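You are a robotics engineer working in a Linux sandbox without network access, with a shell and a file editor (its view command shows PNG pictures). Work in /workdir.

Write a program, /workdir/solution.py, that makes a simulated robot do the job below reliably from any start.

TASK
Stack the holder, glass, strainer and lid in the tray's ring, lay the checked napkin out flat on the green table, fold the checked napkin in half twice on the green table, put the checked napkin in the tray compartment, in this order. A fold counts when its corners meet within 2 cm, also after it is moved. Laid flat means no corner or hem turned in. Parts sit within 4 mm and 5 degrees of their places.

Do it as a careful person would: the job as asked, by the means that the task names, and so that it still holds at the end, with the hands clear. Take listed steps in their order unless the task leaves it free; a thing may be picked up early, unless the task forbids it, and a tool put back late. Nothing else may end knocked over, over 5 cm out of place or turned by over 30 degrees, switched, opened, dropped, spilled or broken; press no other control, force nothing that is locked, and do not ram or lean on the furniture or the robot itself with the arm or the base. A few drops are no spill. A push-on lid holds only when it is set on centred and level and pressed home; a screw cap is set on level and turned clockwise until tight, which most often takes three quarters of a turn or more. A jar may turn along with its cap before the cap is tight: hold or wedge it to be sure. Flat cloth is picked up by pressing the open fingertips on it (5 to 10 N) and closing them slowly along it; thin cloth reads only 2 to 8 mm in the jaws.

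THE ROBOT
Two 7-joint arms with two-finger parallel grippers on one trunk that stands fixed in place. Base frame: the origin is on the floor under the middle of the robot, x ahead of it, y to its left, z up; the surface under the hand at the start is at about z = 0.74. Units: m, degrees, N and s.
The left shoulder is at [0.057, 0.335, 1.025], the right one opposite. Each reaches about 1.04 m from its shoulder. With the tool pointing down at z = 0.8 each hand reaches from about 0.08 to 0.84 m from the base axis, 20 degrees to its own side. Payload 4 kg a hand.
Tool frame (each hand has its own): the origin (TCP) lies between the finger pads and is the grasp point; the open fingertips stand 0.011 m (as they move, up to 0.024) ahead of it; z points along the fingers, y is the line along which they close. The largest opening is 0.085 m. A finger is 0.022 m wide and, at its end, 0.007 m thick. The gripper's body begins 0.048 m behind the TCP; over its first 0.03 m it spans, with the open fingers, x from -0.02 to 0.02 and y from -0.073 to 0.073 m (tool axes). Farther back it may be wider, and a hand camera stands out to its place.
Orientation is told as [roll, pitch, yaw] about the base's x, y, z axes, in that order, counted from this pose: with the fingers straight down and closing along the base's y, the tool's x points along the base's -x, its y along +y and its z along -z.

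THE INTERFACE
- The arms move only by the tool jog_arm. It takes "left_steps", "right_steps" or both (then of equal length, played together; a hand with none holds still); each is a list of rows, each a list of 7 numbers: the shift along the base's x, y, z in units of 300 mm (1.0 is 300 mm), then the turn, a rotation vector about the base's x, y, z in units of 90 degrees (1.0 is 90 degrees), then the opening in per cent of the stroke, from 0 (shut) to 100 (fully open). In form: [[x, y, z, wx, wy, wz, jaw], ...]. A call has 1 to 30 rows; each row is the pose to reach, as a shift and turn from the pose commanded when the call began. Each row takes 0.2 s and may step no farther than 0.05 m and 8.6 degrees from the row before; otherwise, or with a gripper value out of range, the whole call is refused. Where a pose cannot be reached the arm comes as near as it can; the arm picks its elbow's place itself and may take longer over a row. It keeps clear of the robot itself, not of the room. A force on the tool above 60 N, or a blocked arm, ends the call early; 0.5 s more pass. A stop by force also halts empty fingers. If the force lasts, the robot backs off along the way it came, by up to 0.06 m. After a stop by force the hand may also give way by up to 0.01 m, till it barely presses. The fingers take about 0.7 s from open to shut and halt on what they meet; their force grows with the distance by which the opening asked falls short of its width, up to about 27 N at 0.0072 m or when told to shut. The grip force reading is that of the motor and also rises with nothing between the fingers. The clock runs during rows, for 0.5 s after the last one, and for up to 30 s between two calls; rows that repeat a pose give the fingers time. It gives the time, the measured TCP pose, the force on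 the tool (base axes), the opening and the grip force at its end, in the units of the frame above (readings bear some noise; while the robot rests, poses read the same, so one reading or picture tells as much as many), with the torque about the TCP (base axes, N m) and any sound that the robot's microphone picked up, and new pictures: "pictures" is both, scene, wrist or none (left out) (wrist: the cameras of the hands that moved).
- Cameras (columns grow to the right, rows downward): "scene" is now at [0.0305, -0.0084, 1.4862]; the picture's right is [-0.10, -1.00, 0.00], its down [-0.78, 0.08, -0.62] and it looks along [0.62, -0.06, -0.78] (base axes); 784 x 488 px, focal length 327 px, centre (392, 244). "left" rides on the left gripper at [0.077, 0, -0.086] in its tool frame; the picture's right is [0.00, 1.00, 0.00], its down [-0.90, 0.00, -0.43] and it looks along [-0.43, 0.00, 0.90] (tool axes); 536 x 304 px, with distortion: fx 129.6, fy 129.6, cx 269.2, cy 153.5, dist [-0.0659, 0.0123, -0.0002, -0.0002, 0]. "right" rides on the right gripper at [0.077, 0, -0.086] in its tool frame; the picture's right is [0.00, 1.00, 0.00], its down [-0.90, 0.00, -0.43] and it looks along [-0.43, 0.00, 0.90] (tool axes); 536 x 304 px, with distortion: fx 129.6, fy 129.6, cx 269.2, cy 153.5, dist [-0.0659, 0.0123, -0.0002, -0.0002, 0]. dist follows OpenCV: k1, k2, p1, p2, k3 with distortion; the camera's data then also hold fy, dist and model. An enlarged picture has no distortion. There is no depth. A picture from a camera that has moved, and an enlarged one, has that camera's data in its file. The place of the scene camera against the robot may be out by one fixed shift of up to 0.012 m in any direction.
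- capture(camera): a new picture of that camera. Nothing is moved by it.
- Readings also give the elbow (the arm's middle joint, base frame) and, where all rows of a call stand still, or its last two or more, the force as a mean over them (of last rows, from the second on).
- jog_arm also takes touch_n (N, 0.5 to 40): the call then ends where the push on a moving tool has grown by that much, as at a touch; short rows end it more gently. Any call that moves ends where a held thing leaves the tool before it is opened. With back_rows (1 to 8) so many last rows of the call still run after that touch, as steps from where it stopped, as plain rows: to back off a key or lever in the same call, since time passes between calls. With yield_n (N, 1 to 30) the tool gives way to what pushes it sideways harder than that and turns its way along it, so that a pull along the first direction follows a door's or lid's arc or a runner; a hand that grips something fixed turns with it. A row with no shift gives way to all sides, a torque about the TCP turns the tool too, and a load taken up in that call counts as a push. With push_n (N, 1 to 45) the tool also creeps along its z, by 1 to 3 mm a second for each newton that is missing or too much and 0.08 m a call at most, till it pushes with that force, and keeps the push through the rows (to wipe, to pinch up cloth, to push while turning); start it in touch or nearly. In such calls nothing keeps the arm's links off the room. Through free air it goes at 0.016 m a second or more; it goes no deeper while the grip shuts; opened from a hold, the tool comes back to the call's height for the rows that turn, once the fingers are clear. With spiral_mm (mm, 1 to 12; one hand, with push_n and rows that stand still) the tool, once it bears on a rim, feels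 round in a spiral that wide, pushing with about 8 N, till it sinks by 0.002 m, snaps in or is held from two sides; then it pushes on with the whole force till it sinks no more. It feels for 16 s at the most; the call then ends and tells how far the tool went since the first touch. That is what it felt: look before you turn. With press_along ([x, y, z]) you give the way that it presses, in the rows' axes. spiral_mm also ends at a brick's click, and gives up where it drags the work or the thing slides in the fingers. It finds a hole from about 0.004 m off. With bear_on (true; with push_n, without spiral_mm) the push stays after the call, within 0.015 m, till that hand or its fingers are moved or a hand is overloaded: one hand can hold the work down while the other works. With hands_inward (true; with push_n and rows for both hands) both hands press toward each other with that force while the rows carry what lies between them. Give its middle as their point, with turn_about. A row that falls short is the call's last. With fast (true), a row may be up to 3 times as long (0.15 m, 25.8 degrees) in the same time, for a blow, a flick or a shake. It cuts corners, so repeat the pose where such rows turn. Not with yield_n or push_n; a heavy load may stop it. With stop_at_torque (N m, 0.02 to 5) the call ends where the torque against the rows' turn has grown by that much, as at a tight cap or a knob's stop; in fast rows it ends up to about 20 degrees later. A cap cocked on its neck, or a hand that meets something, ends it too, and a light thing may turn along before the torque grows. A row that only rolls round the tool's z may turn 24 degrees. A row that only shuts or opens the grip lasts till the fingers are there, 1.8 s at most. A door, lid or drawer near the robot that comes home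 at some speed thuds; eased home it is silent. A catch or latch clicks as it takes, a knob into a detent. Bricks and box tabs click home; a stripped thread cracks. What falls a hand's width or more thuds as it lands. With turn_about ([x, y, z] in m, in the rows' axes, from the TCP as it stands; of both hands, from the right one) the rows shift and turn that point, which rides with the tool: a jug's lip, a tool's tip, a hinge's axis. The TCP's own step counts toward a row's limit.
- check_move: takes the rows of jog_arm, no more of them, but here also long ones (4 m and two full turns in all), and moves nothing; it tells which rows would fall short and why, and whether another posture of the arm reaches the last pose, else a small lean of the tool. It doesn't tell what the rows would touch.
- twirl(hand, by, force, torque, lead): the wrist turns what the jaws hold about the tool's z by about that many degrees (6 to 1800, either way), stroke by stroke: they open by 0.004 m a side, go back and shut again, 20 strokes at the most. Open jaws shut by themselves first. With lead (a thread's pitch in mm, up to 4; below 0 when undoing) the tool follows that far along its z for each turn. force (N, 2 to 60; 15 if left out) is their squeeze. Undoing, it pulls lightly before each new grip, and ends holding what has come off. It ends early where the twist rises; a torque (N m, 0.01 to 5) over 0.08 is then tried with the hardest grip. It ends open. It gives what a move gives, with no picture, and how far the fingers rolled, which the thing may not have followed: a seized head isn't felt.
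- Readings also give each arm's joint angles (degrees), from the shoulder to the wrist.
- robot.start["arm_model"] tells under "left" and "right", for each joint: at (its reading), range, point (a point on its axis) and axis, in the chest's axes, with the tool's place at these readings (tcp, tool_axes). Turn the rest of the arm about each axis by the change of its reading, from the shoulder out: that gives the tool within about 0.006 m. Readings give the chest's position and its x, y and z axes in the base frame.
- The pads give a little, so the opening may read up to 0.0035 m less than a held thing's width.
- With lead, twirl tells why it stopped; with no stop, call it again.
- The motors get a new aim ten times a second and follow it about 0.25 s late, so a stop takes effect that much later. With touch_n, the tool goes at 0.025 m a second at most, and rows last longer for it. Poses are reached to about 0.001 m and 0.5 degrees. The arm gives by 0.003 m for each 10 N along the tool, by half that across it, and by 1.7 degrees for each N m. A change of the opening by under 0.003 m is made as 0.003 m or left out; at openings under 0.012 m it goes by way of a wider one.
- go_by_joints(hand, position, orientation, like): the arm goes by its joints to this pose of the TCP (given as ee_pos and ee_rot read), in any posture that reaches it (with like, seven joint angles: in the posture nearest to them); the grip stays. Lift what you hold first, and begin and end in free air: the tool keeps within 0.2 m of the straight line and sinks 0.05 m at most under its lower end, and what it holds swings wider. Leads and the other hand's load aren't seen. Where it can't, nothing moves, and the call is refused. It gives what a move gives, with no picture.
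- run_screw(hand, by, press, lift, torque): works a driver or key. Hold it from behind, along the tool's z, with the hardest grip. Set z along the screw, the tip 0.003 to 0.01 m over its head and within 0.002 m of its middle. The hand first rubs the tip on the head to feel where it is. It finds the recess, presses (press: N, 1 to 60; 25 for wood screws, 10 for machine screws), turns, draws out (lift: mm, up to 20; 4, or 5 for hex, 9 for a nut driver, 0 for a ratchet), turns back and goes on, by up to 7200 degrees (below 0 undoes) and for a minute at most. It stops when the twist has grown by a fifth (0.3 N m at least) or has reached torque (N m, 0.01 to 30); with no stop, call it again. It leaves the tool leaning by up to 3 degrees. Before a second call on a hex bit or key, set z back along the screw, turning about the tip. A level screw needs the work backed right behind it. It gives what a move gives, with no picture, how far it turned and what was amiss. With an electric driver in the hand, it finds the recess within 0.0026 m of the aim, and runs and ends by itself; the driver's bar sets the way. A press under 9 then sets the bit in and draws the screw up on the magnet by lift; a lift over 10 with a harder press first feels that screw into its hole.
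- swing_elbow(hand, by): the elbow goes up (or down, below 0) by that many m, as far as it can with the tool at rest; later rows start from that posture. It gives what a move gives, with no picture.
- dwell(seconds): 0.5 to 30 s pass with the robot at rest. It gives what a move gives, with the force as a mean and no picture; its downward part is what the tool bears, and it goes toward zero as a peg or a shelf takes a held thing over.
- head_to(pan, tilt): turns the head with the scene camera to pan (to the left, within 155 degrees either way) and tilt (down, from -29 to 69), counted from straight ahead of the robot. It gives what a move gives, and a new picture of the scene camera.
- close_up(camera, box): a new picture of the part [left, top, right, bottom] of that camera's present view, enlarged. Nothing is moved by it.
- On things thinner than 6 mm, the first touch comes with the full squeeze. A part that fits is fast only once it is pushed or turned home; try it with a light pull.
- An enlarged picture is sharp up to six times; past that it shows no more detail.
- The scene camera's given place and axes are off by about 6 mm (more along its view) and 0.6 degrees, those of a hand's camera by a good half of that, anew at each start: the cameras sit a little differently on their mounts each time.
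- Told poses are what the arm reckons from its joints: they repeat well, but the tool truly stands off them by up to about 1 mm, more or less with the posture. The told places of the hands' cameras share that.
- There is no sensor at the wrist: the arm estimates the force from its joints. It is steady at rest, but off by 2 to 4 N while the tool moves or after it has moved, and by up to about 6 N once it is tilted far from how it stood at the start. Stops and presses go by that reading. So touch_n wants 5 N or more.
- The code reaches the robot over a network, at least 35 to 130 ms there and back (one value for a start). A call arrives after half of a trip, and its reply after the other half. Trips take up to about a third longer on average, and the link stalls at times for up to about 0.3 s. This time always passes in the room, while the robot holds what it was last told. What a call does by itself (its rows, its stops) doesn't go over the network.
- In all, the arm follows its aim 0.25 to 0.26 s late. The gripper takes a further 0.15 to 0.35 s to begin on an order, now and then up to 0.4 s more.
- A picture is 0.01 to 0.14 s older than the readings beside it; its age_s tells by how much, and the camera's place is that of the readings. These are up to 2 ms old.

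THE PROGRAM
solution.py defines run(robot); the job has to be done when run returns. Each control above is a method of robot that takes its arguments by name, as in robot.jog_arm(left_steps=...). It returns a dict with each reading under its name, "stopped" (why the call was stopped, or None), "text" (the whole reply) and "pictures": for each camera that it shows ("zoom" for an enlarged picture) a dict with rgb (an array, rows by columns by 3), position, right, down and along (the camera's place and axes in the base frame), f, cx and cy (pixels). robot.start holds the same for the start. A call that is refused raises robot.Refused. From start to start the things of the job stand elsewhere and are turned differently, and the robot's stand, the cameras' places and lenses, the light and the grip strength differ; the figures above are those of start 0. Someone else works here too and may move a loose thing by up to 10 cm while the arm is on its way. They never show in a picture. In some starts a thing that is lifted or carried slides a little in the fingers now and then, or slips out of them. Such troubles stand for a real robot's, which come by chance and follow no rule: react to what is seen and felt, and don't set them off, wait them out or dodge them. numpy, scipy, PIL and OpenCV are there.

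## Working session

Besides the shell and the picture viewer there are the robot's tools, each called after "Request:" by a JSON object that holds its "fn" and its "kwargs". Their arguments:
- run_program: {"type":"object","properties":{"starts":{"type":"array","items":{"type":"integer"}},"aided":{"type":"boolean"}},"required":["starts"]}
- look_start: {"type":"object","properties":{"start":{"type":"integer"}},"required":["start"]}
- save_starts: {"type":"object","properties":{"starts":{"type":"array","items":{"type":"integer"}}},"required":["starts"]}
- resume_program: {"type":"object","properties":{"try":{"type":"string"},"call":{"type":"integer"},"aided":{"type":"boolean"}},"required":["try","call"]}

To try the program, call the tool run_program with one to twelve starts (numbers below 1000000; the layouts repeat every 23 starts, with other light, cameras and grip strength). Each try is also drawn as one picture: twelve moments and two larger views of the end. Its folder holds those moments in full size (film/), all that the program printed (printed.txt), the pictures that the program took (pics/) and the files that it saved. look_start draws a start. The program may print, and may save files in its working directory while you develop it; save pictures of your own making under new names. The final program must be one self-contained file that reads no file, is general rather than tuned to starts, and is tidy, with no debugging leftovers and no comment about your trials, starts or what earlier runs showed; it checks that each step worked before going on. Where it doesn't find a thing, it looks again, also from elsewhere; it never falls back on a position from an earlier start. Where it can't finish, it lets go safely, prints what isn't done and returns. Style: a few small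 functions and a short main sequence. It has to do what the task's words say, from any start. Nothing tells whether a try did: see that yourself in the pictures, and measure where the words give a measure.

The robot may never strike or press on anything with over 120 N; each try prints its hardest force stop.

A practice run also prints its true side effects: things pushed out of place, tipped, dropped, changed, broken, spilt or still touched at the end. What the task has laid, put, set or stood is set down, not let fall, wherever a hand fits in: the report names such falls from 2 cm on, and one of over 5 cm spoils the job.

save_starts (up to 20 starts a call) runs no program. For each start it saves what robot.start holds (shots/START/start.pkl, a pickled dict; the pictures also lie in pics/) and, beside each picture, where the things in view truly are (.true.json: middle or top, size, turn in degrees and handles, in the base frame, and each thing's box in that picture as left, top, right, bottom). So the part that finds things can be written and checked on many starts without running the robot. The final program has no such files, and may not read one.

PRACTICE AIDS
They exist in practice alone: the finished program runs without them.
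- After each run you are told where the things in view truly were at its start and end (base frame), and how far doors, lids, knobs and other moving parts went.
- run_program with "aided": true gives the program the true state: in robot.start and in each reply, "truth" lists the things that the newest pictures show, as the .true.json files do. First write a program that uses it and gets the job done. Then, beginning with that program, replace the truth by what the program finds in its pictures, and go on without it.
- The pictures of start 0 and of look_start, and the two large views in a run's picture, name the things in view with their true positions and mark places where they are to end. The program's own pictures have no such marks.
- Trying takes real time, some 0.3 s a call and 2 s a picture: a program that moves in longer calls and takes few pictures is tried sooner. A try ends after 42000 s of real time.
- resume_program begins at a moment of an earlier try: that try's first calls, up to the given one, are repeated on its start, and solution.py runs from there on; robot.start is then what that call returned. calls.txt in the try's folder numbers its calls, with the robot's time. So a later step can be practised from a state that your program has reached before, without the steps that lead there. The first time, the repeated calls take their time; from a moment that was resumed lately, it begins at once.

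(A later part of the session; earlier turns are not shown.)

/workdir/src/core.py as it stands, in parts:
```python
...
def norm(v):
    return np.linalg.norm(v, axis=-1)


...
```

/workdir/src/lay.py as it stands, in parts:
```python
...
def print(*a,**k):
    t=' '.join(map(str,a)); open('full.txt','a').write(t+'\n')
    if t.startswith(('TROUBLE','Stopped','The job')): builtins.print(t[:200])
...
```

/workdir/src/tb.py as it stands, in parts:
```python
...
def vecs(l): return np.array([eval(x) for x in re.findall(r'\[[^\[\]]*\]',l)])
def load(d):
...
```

View /tmp/a.png

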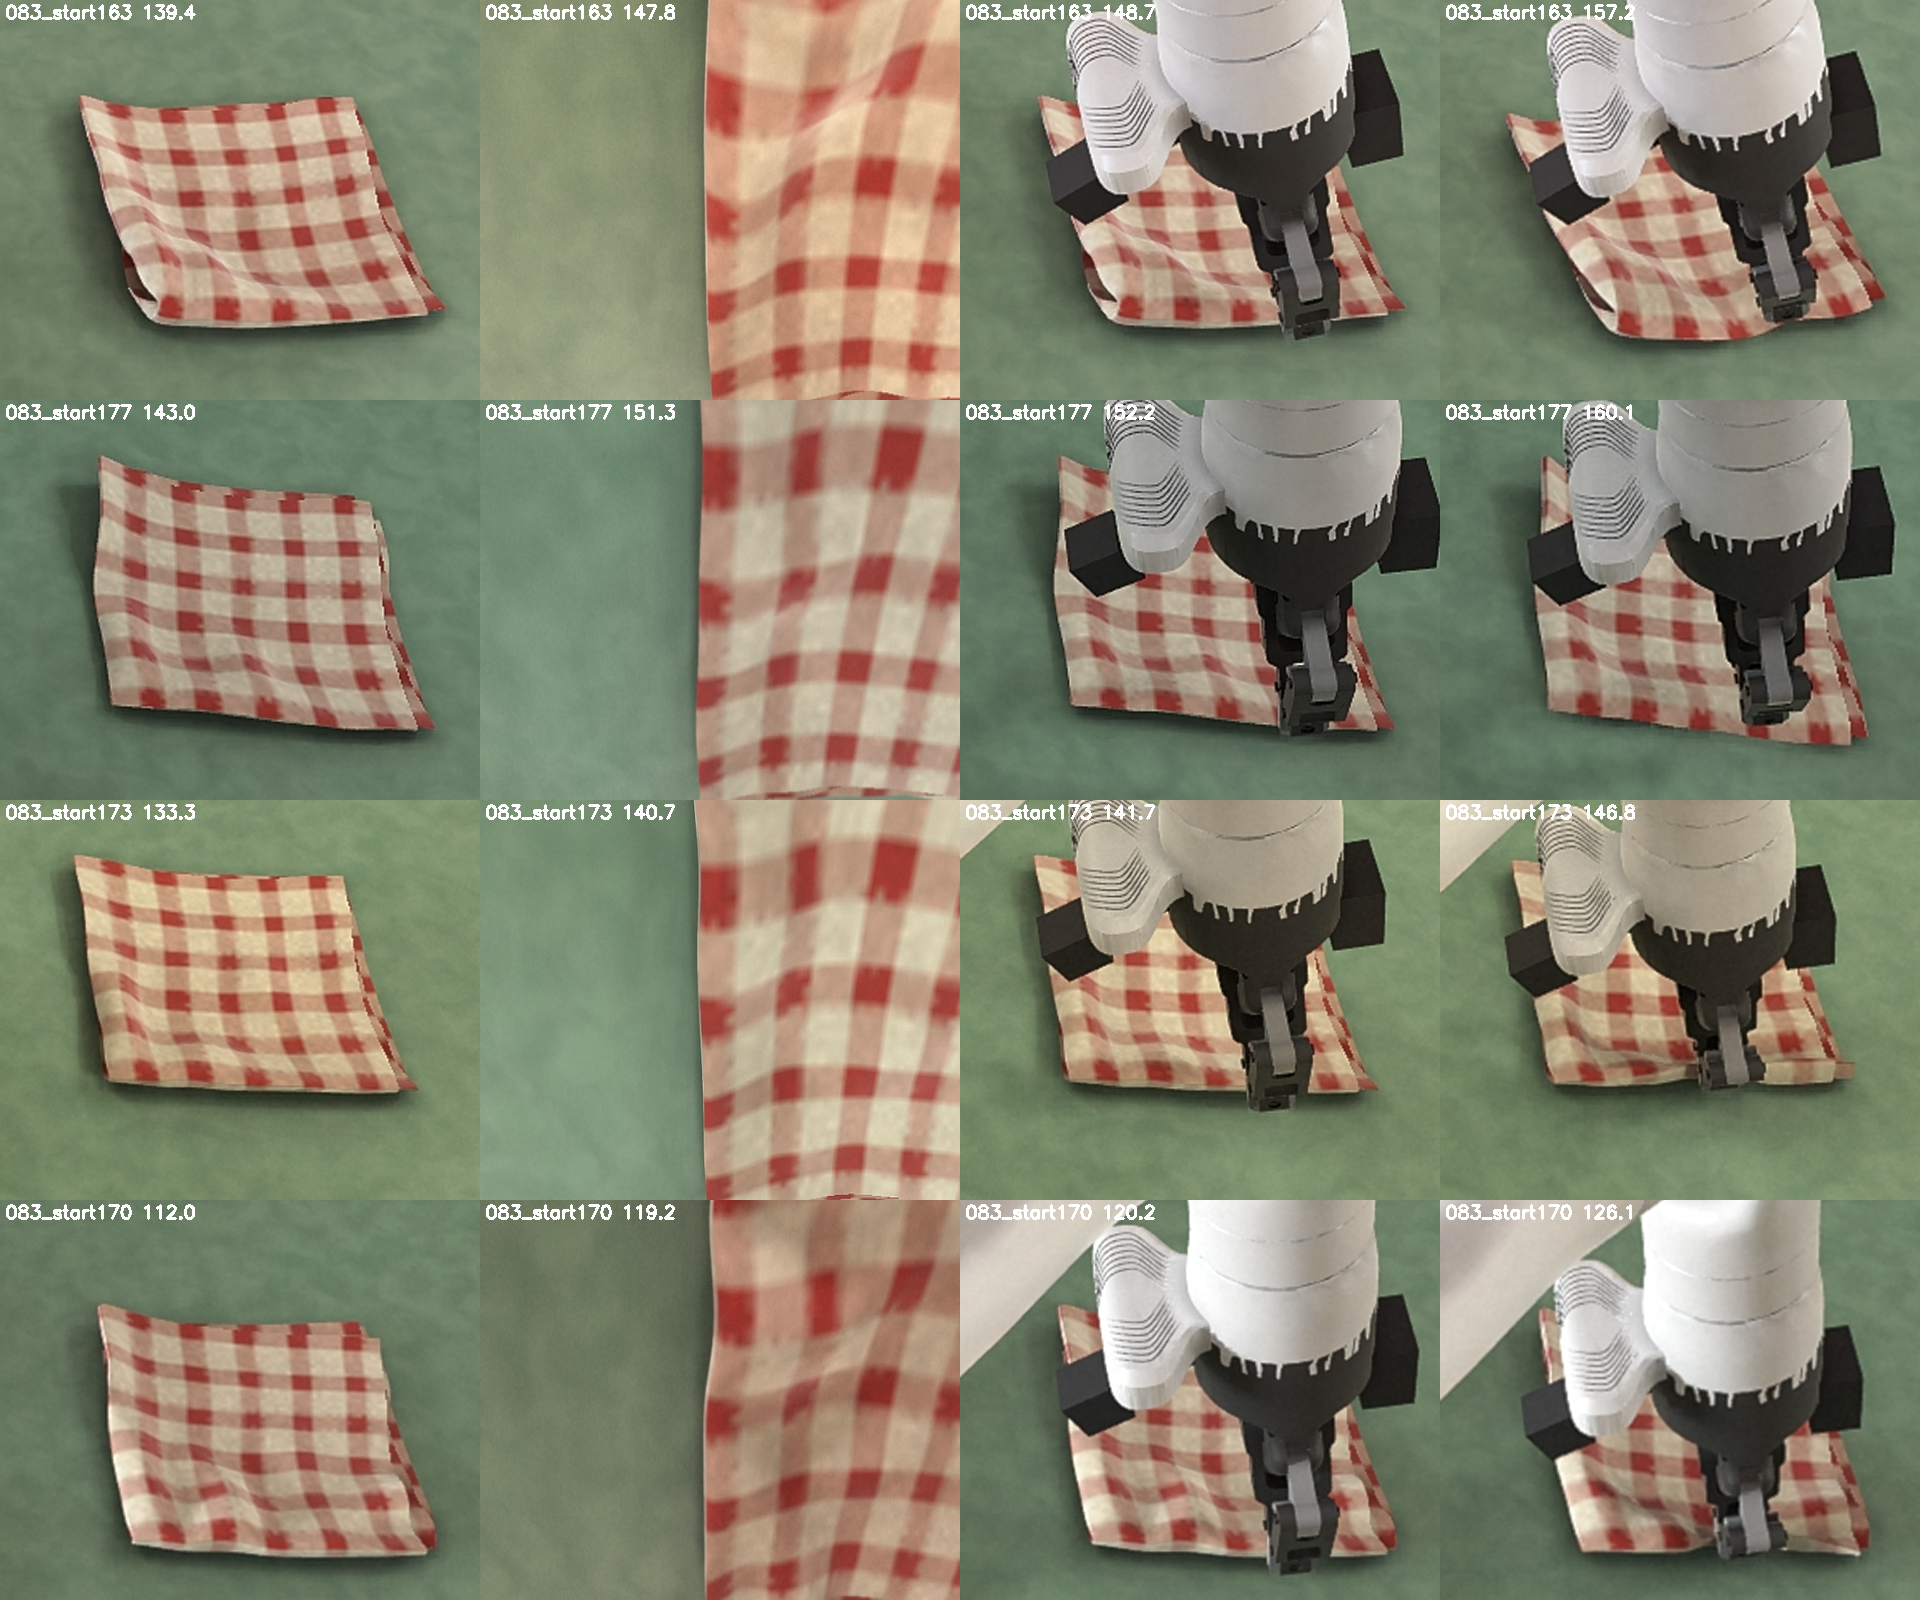

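```bash
cd /workdir/src; python3 - <<'EOF'
import glob,re
from tb import load
for d in sorted(glob.glob('/workdir/runs/08[0-3]*')):
    o=load(d)
    if not o: continue
    txt=open(d+'/full.txt').read(); t1=float(re.search(r'([\d.]+) == fold_once',txt).group(1))
    tp=[(float(a),b) for a,b in re.findall(r'([\d.]+) pinch \w+ (\[.*?\]) drift',txt) if float(a)>t1][0]
    C=[(float(l.split()[1]),l.split()[3]) for l in open(d+'/calls.txt') if re.match(r'\d+ [\d.]+ s',l)]
    i=max(k for k,c in enumerate(C) if c[0]<=tp[0]+0.01 and c[1]=='jog_arm'); j=max(k for k in range(i) if C[k][1]=='close_up' and C[k][0]<tp[0]-3)
    print(d[14:].replace('start',''),[round(C[k][0]-C[k-1][0],1) for k in range(j+1,i+1)],[(round(a*1e4),round(b),round(c)) for a,b,c in eval(tp[1])],o['w'],o['hang'][:2,2],o['fin'])
EOF
```

```text
080_139 [1.0, 2.3, 1.4, 5.8, 2.5] [(17, 24, -1), (24, 24, 3)] [17, 24] [-4 -4]  20
080_36 [2.1, 1.8, 1.5, 5.9, 1.8] [(16, 44, 0), (23, 44, 2)] [16, 23] [-2 -5]  20
080_42 [1.7, 1.8, 1.4, 5.8, 1.8] [(24, 38, -1), (29, 38, 1)] [24, 29] [-4 -2]  12
081_161 [1.2, 1.8, 1.8, 5.8, 6.2, 5.8, 1.3] [(29, 29, -1), (32, 28, 7)] [29, 32] [-3 -6]  14
081_163 [1.8, 1.8, 1.6, 5.8, 1.6] [(17, 38, 5), (23, 37, -2)] [17, 23] [-7 -2]  16
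081_164 [1.9, 1.8, 1.5, 5.9, 6.3, 5.8, 5.9] [(23, 28, 5), (52, 5, -1)] [23, 52] [-6 -4]  18
081_165 [1.0, 1.7, 1.0, 5.7, 7.0, 1.1] [(24, 37, 1), (36, 28, 5)] [24, 36] [-2 -5]  13
081_166 [1.0, 2.3, 1.5, 5.7, 2.0] [(29, 22, 6), (32, 21, 0)] [29, 32] [-1 -8]  15
081_167 [1.8, 2.3, 0.9, 2.0] [(29, 25, 4), (36, 25, 6)] [29, 36] [-3 -5]  12
081_168 [1.0, 2.3, 1.5, 5.7, 2.0, 2.4] [(260, 0, 0), (260, 0, -2)] [24, 36] [-10  -8]  32
081_169 [1.2, 2.3, 1.5, 5.8, 1.6] [(16, 41, 4), (16, 42, 3)] [16, 16] [ 2 -1]  27
081_171 [1.1, 2.3, 1.6, 5.8, 6.2, 5.8, 5.8] [(45, 4, 0), (48, 6, 0)] [38, 48] [-7 -5]  8
081_172 [1.0, 1.8, 1.5, 2.3] [(25, 33, 6), (32, 33, 7)] [25, 32] [-6 -6]  11
081_173 [1.2, 1.8, 1.4, 5.8, 1.8] [(16, 38, 6), (19, 38, 2)] [16, 19] [-22 -11]  67
082_139 [2.3, 1.5, 5.7, 6.2, 5.8, 5.7] [(24, 24, 0), (36, 2, 4)] [24, 19] [-14 -21]  25
082_163 [1.8, 1.5, 1.8] [(17, 38, 6), (20, 38, 4)] [17, 20] [ -7 -11]  23
082_164 [2.4, 1.5, 5.9, 5.9, 5.8, 5.9] [(40, 6, 5), (36, 29, 4)] [40, 32] [-4 -9]  14
082_168 [2.4, 1.5, 5.7, 1.8] [(20, 25, -1), (24, 24, 4)] [20, 24] [-1 -5]  26
082_169 [2.3, 1.5, 5.8, 1.8] [(24, 42, 0), (16, 42, 4)] [24, 16] [-23 -19]  33
082_170 [2.3, 1.4, 5.8, 1.5] [(16, 36, 6), (21, 35, 5)] [16, 21] [ -3 -13]  18
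082_173 [1.8, 1.4, 5.8, 6.1, 5.8, 5.7] [(32, 5, 1), (53, 7, 4)] [32, 53] [-6 -4]  8
082_36 [1.8, 1.5, 5.9] [(16, 41, 6), (23, 15, 5)] [16, 23] [-5 -5]  21
083_139 [1.7, 2.3, 1.4, 5.8, 2.5] [(29, 24, 0), (19, 24, 3)] [29, 19] [-8 -9]  23
083_163 [1.2, 1.8, 1.5, 5.8, 6.3, 5.8, 5.8] [(17, 38, 5), (53, 6, -1)] [17, 53] [-9 -2]  18
083_164 [2.8, 2.4, 1.5, 5.9, 1.2] [(29, 29, 4), (40, 24, 3)] [29, 36] [-7 -7]  17
083_168 [1.7, 2.3, 1.5, 5.8, 1.8] [(27, 25, -1), (32, 25, 3)] [27, 32] [ -2 -10]  36
083_169 [1.8, 2.4, 1.4, 5.8, 2.2] [(24, 42, 0), (32, 42, 5)] [24, 32] [-4 -8]  12
083_170 [2.0, 2.2, 1.0, 5.7, 2.7] [(23, 36, 2), (21, 35, 5)] [23, 21] [-10 -23]  21
083_173 [2.0, 2.3, 1.4, 5.8, 6.9, 5.8, 1.1] [(24, 38, 1), (32, 38, 3)] [24, 32] [-5 -5]  8
083_175 [1.8, 2.3, 1.4, 5.8, 6.2, 5.8, 5.8] [(40, 5, 0), (36, 6, -1)] [25, 36] [-8 -6]  13
083_176 [1.1, 1.8, 1.5, 5.8, 6.9, 5.8, 5.7] [(45, 4, 3), (48, 7, -1)] [24, 48] [-8 -6]  19
083_177 [2.0, 2.2, 1.5, 5.8, 7.3, 5.8, 5.8] [(24, 33, 3), (51, 5, -1)] [24, 48] [-9 -6]  18
083_179 [2.0, 2.4, 1.7, 2.0] [(15, 34, 5), (20, 34, 3)] [15, 20] [-7 -4]  21
083_36 [2.0, 1.9, 1.9, 5.8] [(23, 43, 5), (23, 17, 4)] [23, 23] [-10 -12]  22
```

```bash
cd /workdir/src; python3 - <<'EOF'
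import glob,re,numpy as np
from tb import load
R=[]
for d in sorted(glob.glob('/workdir/runs/08[0-3]*')):
    o=load(d)
    if not o: continue
    L=open(d+'/full.txt').read().split('\n'); i=[k for k,l in enumerate(L) if ' sight ' in l]
    e=np.array(eval(L[i[0]].split('ends')[1])); c=np.array(eval(re.search(r'true (\[\[.*?\]\])',[l for l in L[:i[0]] if 'look true' in l][-1]).group(1)))
    e2=np.array(eval(L[i[1]].split('ends')[1])); c2=np.array(eval(re.search(r'true (\[\[.*?\]\])',[l for l in L[:i[1]] if 'look true' in l][-1]).group(1)))
    err=[(e[0]-(c[0]+c[3])[:2]/2)*1000,(e[1]-(c[1]+c[2])[:2]/2)*1000]
    f2=o['f2']
    R.append((int(d.split('start')[1]),f"{d[14:].replace('start','')} f1 err L {np.round(err[0],1)} R {np.round(err[1],1)} | f2 width {(e2[0]-e2[1])[1]*1000:.0f} dx L-R {(e2[0]-e2[1])[0]*1000:.1f} R-mid {np.round((e2[1]-c2[2:,:2].mean(0))*1000,1)} w {o['w']} lat {f2[2,1]} {f2[3,1]} fin {o['fin']}"))
for s,l in sorted(R): print(l)
EOF
```

```text
080_36 f1 err L [-2.5 -4.9] R [-3.8 -2.4] | f2 width 161 dx L-R 5.1 R-mid [-2.3 -9.2] w [16, 23] lat 6 4 fin  20
082_36 f1 err L [-3.2 -3.6] R [-3.6 -2.1] | f2 width 162 dx L-R 2.7 R-mid [-2.  -8.5] w [16, 23] lat 9 15 fin  21
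083_36 f1 err L [-2.1 -4.1] R [-3.4 -2.2] | f2 width 162 dx L-R 1.7 R-mid [-3.3 -8.8] w [23, 23] lat 1 13 fin  22
080_42 f1 err L [-2.9 -3.6] R [-3.2 -4.9] | f2 width 160 dx L-R 1.4 R-mid [ 1.5 -8.8] w [24, 29] lat -1 5 fin  12
080_139 f1 err L [-2.9 -6.5] R [-5.2 -1.6] | f2 width 160 dx L-R 0.9 R-mid [-0.5 -8.4] w [17, 24] lat -5 -7 fin  20
082_139 f1 err L [-3.6 -5.7] R [-4.5 -2.9] | f2 width 160 dx L-R 3.2 R-mid [-1.4 -8.9] w [24, 19] lat 1 16 fin  25
083_139 f1 err L [ 0.4 -6.9] R [-1.2 -2.7] | f2 width 160 dx L-R 2.9 R-mid [-0.1 -7.5] w [29, 19] lat 2 14 fin  23
081_161 f1 err L [-1.1 -7.5] R [-5.1 -3.3] | f2 width 162 dx L-R 6.1 R-mid [ -2.  -11.5] w [29, 32] lat 2 5 fin  14
081_163 f1 err L [-3.4 -1.4] R [-3.3  0.4] | f2 width 161 dx L-R 0.7 R-mid [-2.6 -7.2] w [17, 23] lat 6 10 fin  16
082_163 f1 err L [-3.4 -1.9] R [-3.8 -1.1] | f2 width 161 dx L-R 2.6 R-mid [-0.6 -6.7] w [17, 20] lat 1 11 fin  23
083_163 f1 err L [-1.9 -1. ] R [-0.6 -0.5] | f2 width 161 dx L-R 1.7 R-mid [-2.  -8.5] w [17, 53] lat 1 11 fin  18
081_164 f1 err L [-2.2 -2.3] R [-6.  -3.4] | f2 width 160 dx L-R 4.0 R-mid [-2.9 -7.1] w [23, 52] lat -1 10 fin  18
082_164 f1 err L [-1.3 -3.3] R [-5.1 -2.8] | f2 width 161 dx L-R 2.9 R-mid [-1.6 -8.9] w [40, 32] lat 0 9 fin  14
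083_164 f1 err L [-0.7 -7.7] R [-2.  -8.6] | f2 width 161 dx L-R 4.8 R-mid [-2.8 -8.7] w [29, 36] lat 2 14 fin  17
081_165 f1 err L [-1.8 -6. ] R [-4.8 -3.3] | f2 width 160 dx L-R 1.9 R-mid [  0.9 -11. ] w [24, 36] lat 3 8 fin  13
081_166 f1 err L [-2.5 -9.3] R [-4.  -5.3] | f2 width 161 dx L-R 3.1 R-mid [-2.6 -9.7] w [29, 32] lat 4 11 fin  15
081_167 f1 err L [-2.  -5.3] R [-4.2 -4.3] | f2 width 162 dx L-R 1.5 R-mid [  1. -10.] w [29, 36] lat 1 9 fin  12
081_168 f1 err L [-1.7 -6.8] R [-4.7 -0.5] | f2 width 163 dx L-R 3.6 R-mid [ -1.4 -12. ] w [24, 36] lat 16 23 fin  32
082_168 f1 err L [-1.7 -0.8] R [-4.9  1.7] | f2 width 162 dx L-R 2.9 R-mid [-3.1 -9.1] w [20, 24] lat -5 -10 fin  26
083_168 f1 err L [ 0.2 -2.3] R [-2.5 -3.1] | f2 width 163 dx L-R 5.3 R-mid [ -2.7 -11.7] w [27, 32] lat -28 -25 fin  36
081_169 f1 err L [-2.8 -7.8] R [-3.7 -7.7] | f2 width 161 dx L-R 6.6 R-mid [ -4.6 -10.6] w [16, 16] lat -11 -31 fin  27
082_169 f1 err L [-2.9 -3.9] R [-5.1 -3. ] | f2 width 161 dx L-R 3.5 R-mid [-3.8 -8.7] w [24, 16] lat -1 15 fin  33
083_169 f1 err L [-0.4 -6.8] R [-0.6 -7.1] | f2 width 161 dx L-R 4.0 R-mid [-0.8 -7.6] w [24, 32] lat 1 8 fin  12
082_170 f1 err L [-3.4 -8.1] R [-3.6 -7.4] | f2 width 161 dx L-R 4.0 R-mid [-3.6 -9. ] w [16, 21] lat 3 8 fin  18
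083_170 f1 err L [-1.8 -8. ] R [-2.2 -7.1] | f2 width 162 dx L-R 3.2 R-mid [-3.9 -9.4] w [23, 21] lat -2 8 fin  21
081_171 f1 err L [-3.8 -2.1] R [-3.8 -3.2] | f2 width 161 dx L-R 0.2 R-mid [ 0.5 -9.9] w [38, 48] lat -1 8 fin  8
081_172 f1 err L [-3.5 -1.7] R [-4.7 -2.8] | f2 width 161 dx L-R -0.9 R-mid [ 1.1 -7.9] w [25, 32] lat -1 7 fin  11
081_173 f1 err L [-4.  -2.1] R [-2.9 -2.9] | f2 width 162 dx L-R 4.9 R-mid [-1.1 -8.2] w [16, 19] lat 13 -56 fin  67
082_173 f1 err L [-2.7 -1. ] R [-3.4 -2.9] | f2 width 161 dx L-R 1.3 R-mid [ 0.9 -8.3] w [32, 53] lat 0 5 fin  8
083_173 f1 err L [-0.4 -1.2] R [-1.6 -3.4] | f2 width 161 dx L-R -1.4 R-mid [ 2.  -8.1] w [24, 32] lat -2 1 fin  8
083_175 f1 err L [-0.9 -3. ] R [-2.8 -4.7] | f2 width 160 dx L-R 0.3 R-mid [-1.3 -5.9] w [25, 36] lat -4 -5 fin  13
083_176 f1 err L [-0.3 -5. ] R [-1.8 -2.5] | f2 width 163 dx L-R 2.9 R-mid [-3.8 -9.6] w [24, 48] lat 2 10 fin  19
083_177 f1 err L [-2.1 -3.4] R [-2.8 -4. ] | f2 width 161 dx L-R 1.4 R-mid [-1.6 -8.6] w [24, 48] lat 5 13 fin  18
083_179 f1 err L [ 0.9 -2.9] R [-2.9 -5.4] | f2 width 161 dx L-R 2.1 R-mid [-0.5 -7.2] w [15, 20] lat -2 2 fin  21
```

```bash
cd /workdir/src; python3 - <<'EOF'
import glob,re,numpy as np
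from tb import load,vecs
R=[]
for d in sorted(glob.glob('/workdir/runs/08[0-3]*')):
    L=open(d+'/full.txt').read().split('\n'); i=[k for k,l in enumerate(L) if ' sight ' in l]
    e=np.array(eval(L[i[0]].split('ends')[1])); c=np.array(eval(re.search(r'true (\[\[.*?\]\])',[l for l in L[:i[0]] if 'look true' in l][-1]).group(1)))[:,:2]
    f=vecs([l for l in L if l.startswith('>> fold_once')][0]); h=vecs([l for l in L if l.startswith('>> hang')][0])
    cp=np.array(eval(re.search(r'true (\[\[.*?\]\])',[l for l in L if 'pinched true' in l][0]).group(1)))[:,:2]
    w=(e[1]-e[0])/np.linalg.norm(e[1]-e[0])
    sh=[(c[3]-c[0])@w*1000,(c[2]-c[1])@w*1000]; shp=[(cp[3]-cp[0])@w*1000,(cp[2]-cp[1])@w*1000]
    bow=[(e[0]-(c[0]+c[3])/2)@w*1000,(e[1]-(c[1]+c[2])/2)@w*1000]
    fr=float(re.search(r'front ([\d.]+)',[l for l in L if l.startswith('front')][0]).group(1))
    R.append([int(d.split('start')[1]),fr*1000,e[0][1]*1000,*sh,*shp,*bow,-w[0]*315,-h[0,1],-h[1,1],f[0,0],f[1,0],len([l for l in L[:i[0]] if 'look true' in l])])
R=np.array(R); np.set_printoptions(linewidth=200,suppress=True,precision=2)
print('start front yL shearL shearR pinL pinR bowL bowR tilt hangL hangR f1L f1R looks')
for r in R[np.argsort(R[:,12]+R[:,13])]: print(np.round(r).astype(int))
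y=(R[:,12]+R[:,13])/2
print([round(np.corrcoef(R[:,k],y)[0,1],2) for k in range(1,12)])
X=np.c_[np.ones(len(R)),R[:,3:5].mean(1),(R[:,1]-375)/50,R[:,7:9].mean(1)]; b=np.linalg.lstsq(X,y,rcond=None)[0]; print(b,np.std(y-X@b),np.std(y))
EOF
```

```text
start front yL shearL shearR pinL pinR bowL bowR tilt hangL hangR f1L f1R looks
[ 42 322 -65 -13 -14 -11  -8   4   5  14  -1  -5  -3  -3   4]
[ 172  422 -117  -18   -6   -8   -4    2    3    7   -3    1   -5    0    4]
[171 422 -66 -15  -6  -9  -3   2   3   9  -3  -2  -4   1   4]
[173 424 -67 -15  -6  -6  -3   1   3   6  -2   1  -5   2   4]
[173 424 -66 -17  -4  -8  -4   1   3   6  -3   0  -5   3   4]
[ 165  422 -119  -14  -14   -3   -7    6    3   10    1   -5   -1    0    4]
[164 372 -67 -12  -9  -5  -5   3   3   6   1   1   0   0   4]
[ 163  424 -114   -9   -4   -7   -4    1    1    3    1    2   -2    2    4]
[ 179  372 -117  -14  -10   -7   -4    3    5    7    1   -1    0    0    4]
[ 175  422 -117  -12   -8   -7   -2    3    5    8    0   -1   -1    2    4]
[ 163  424 -114  -10   -3   -8   -2    2    1    6    0    2   -2    3    4]
[167 424 -70 -12 -10  -4  -7   5   4  10   1   1   1   1   4]
[177 372  35  -8  -6  -4  -5   3   4   8   1   1   0   2   4]
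[139 322  32  -9  -9  -3  -4   7   2   9   6   3   1   2   4]
[173 424 -66 -12  -6  -8  -3   2   3   6  -2   1  -2   5   4]
[164 372 -69 -19 -11  -9  -7   2   4   6   0   0  -1   4   4]
[ 163  424 -114   -9   -4  -13   -5    1    0    5   -3    0   -1    4    4]
[ 36 422  34  -5  -3   0   0   4   2   3   1   4  -1   5   4]
[139 322  31 -12  -7  -5  -6   7   3   9   4  -1   2   2   4]
[ 36 422  34  -3  -1   1   1   5   2   5   3  -1   1   3   4]
[ 176  374 -118   -4   -1   -2    0    5    3    4    3    2    1    4    4]
[ 36 422  35  -2  -6   1   2   4   2   5   4  -1   1   4   4]
[139 322  30 -12  -9  -1  -2   6   3   8   2   2   1   4   4]
[ 161  374 -172  -12   -5   -9   -5    8    3    8    0    0    1    5    4]
[169 374  35 -12  -9  -4  -5   4   3  11   3   4   1   5   4]
[168 372  32  -6  -2   0  -1   2   3   3   8   2   3   3  10]
[169 374  32  -8  -4  -3   1   7   7  10   3   4   3   3   4]
[168 374  30 -15  -6  -2  -1   7   1  21   1   6   0   7   4]
[168 372  35 -10  -7   0  -4   1  -1  22  10   4   5   4   4]
[164 372 -69  -8   0  -1   3   8   9   8   2   4   2   7   4]
[170 372 -67  -2  -1  -1   1   8   7   6   4   6   4   6   4]
[166 372 -21  -5  -5   3   4   9   5   6   9   5   5   6   4]
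[170 372 -68  -3  -2   2   3   8   7   8   5   7   3   8   4]
[169 374  33  -9   0   2   3   8   8  13   3   7   3  11   4]
[170 372 -68   1   3   4   8   9   9   8   6   9   7  13   4]
[np.float64(-0.3), np.float64(0.32), np.float64(0.68), np.float64(0.62), np.float64(0.75), np.float64(0.76), np.float64(0.69), np.float64(0.45), np.float64(0.16), np.float64(0.69), np.float64(0.81)]
[ 3.77  0.4  -0.78  0.36] 1.5213938692383076 2.6538381907827655
```

```bash
cd /workdir/src; ls -la; cat ALL; wc -l *.py; ls /workdir/runs | tail -30
```

```text
total 288
drwxr-xr-x 3 agent agent  4096 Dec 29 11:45 .
drwxr-xr-x 8 agent agent  4096 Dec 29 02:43 ..
-rw-r--r-- 1 agent agent    59 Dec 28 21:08 ALL
-rw-r--r-- 1 agent agent  9443 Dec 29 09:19 core.py
-rw-r--r-- 1 agent agent  9255 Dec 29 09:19 dbg.py
-rw-r--r-- 1 agent agent   941 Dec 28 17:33 dd.py
-rw-r--r-- 1 agent agent   797 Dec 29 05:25 ev.py
-rw-r--r-- 1 agent agent  4772 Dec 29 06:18 ev2.py
-rw-r--r-- 1 agent agent 15984 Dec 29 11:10 fold.py
-rw-r--r-- 1 agent agent  1073 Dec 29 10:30 lay.py
-rw-r--r-- 1 agent agent  1263 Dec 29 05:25 lg.py
-rw-r--r-- 1 agent agent  1413 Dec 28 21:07 main.py
-rwxr-xr-x 1 agent agent   125 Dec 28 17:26 mk.sh
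-rw-r--r-- 1 agent agent  3605 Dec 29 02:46 mock.py
-rw-r--r-- 1 agent agent   793 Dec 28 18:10 n7.py
-rw-r--r-- 1 agent agent   838 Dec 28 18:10 n8.py
-rw-r--r-- 1 agent agent  6573 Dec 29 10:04 napkin.py
drwxr-xr-x 2 agent agent  4096 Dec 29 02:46 old
-rw-r--r-- 1 agent agent 15248 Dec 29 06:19 parts.py
-rwxr-xr-x 1 agent agent   182 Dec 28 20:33 pp.sh
-rwxr-xr-x 1 agent agent   442 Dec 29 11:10 rs.sh
-rw-r--r-- 1 agent agent 14003 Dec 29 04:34 see.py
-rw-r--r-- 1 agent agent  1048 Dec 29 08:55 sheet.py
-rw-r--r-- 1 agent agent 19567 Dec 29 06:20 stack.py
-rw-r--r-- 1 agent agent   827 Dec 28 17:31 t0.py
-rw-r--r-- 1 agent agent   860 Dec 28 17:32 t1.py
-rw-r--r-- 1 agent agent   836 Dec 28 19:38 t10.py
-rw-r--r-- 1 agent agent   562 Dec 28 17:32 t2.py
-rw-r--r-- 1 agent agent  2348 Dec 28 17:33 t3.py
-rw-r--r-- 1 agent agent  1452 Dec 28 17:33 t4.py
-rw-r--r-- 1 agent agent  1422 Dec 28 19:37 t5.py
-rw-r--r-- 1 agent agent   721 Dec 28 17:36 t6.py
-rw-r--r-- 1 agent agent   361 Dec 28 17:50 t7.py
-rw-r--r-- 1 agent agent  2255 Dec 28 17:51 t8.py
-rw-r--r-- 1 agent agent   887 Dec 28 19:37 t9.py
-rw-r--r-- 1 agent agent  1423 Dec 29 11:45 tb.py
-rw-r--r-- 1 agent agent   974 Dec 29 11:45 tb1.py
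-rw-r--r-- 1 agent agent  2304 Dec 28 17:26 x1.py
-rw-r--r-- 1 agent agent   333 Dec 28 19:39 x2.py
-rw-r--r-- 1 agent agent   377 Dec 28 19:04 x3.py
-rw-r--r-- 1 agent agent   272 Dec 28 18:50 x4.py
-rw-r--r-- 1 agent agent  1002 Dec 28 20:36 x5.py
-rw-r--r-- 1 agent agent  1606 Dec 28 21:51 x6.py
-rw-r--r-- 1 agent agent   716 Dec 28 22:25 x7.py
-rw-r--r-- 1 agent agent  1254 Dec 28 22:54 x8.py
-rw-r--r-- 1 agent agent    72 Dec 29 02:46 x9.py
-rw-r--r-- 1 agent agent   219 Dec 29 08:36 xc.py
-rw-r--r-- 1 agent agent  1175 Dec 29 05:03 xd.py
-rw-r--r-- 1 agent agent   648 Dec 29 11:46 xe.py
-rw-r--r-- 1 agent agent 13817 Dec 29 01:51 xv.py
core.py see.py parts.py stack.py napkin.py fold.py main.py
   236 core.py
   140 dbg.py
    16 dd.py
    11 ev.py
    68 ev2.py
   296 fold.py
    13 lay.py
    17 lg.py
    36 main.py
    43 mock.py
    13 n7.py
    12 n8.py
   131 napkin.py
   244 parts.py
   297 see.py
    17 sheet.py
   371 stack.py
    17 t0.py
    15 t1.py
    10 t10.py
    10 t2.py
    33 t3.py
    19 t4.py
    20 t5.py
    12 t6.py
     7 t7.py
    33 t8.py
    13 t9.py
    21 tb.py
    11 tb1.py
    37 x1.py
     9 x2.py
     8 x3.py
     7 x4.py
    12 x5.py
    20 x6.py
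    12 x7.py
    15 x8.py
     2 x9.py
     3 xc.py
    17 xd.py
    15 xe.py
   153 xv.py
  2492 total
081_start164
081_start165
081_start166
081_start167
081_start168
081_start169
081_start170
081_start171
081_start172
081_start173
082_start139
082_start163
082_start164
082_start168
082_start169
082_start170
082_start173
082_start36
083_start139
083_start163
083_start164
083_start168
083_start169
083_start170
083_start173
083_start175
083_start176
083_start177
083_start179
083_start36
```

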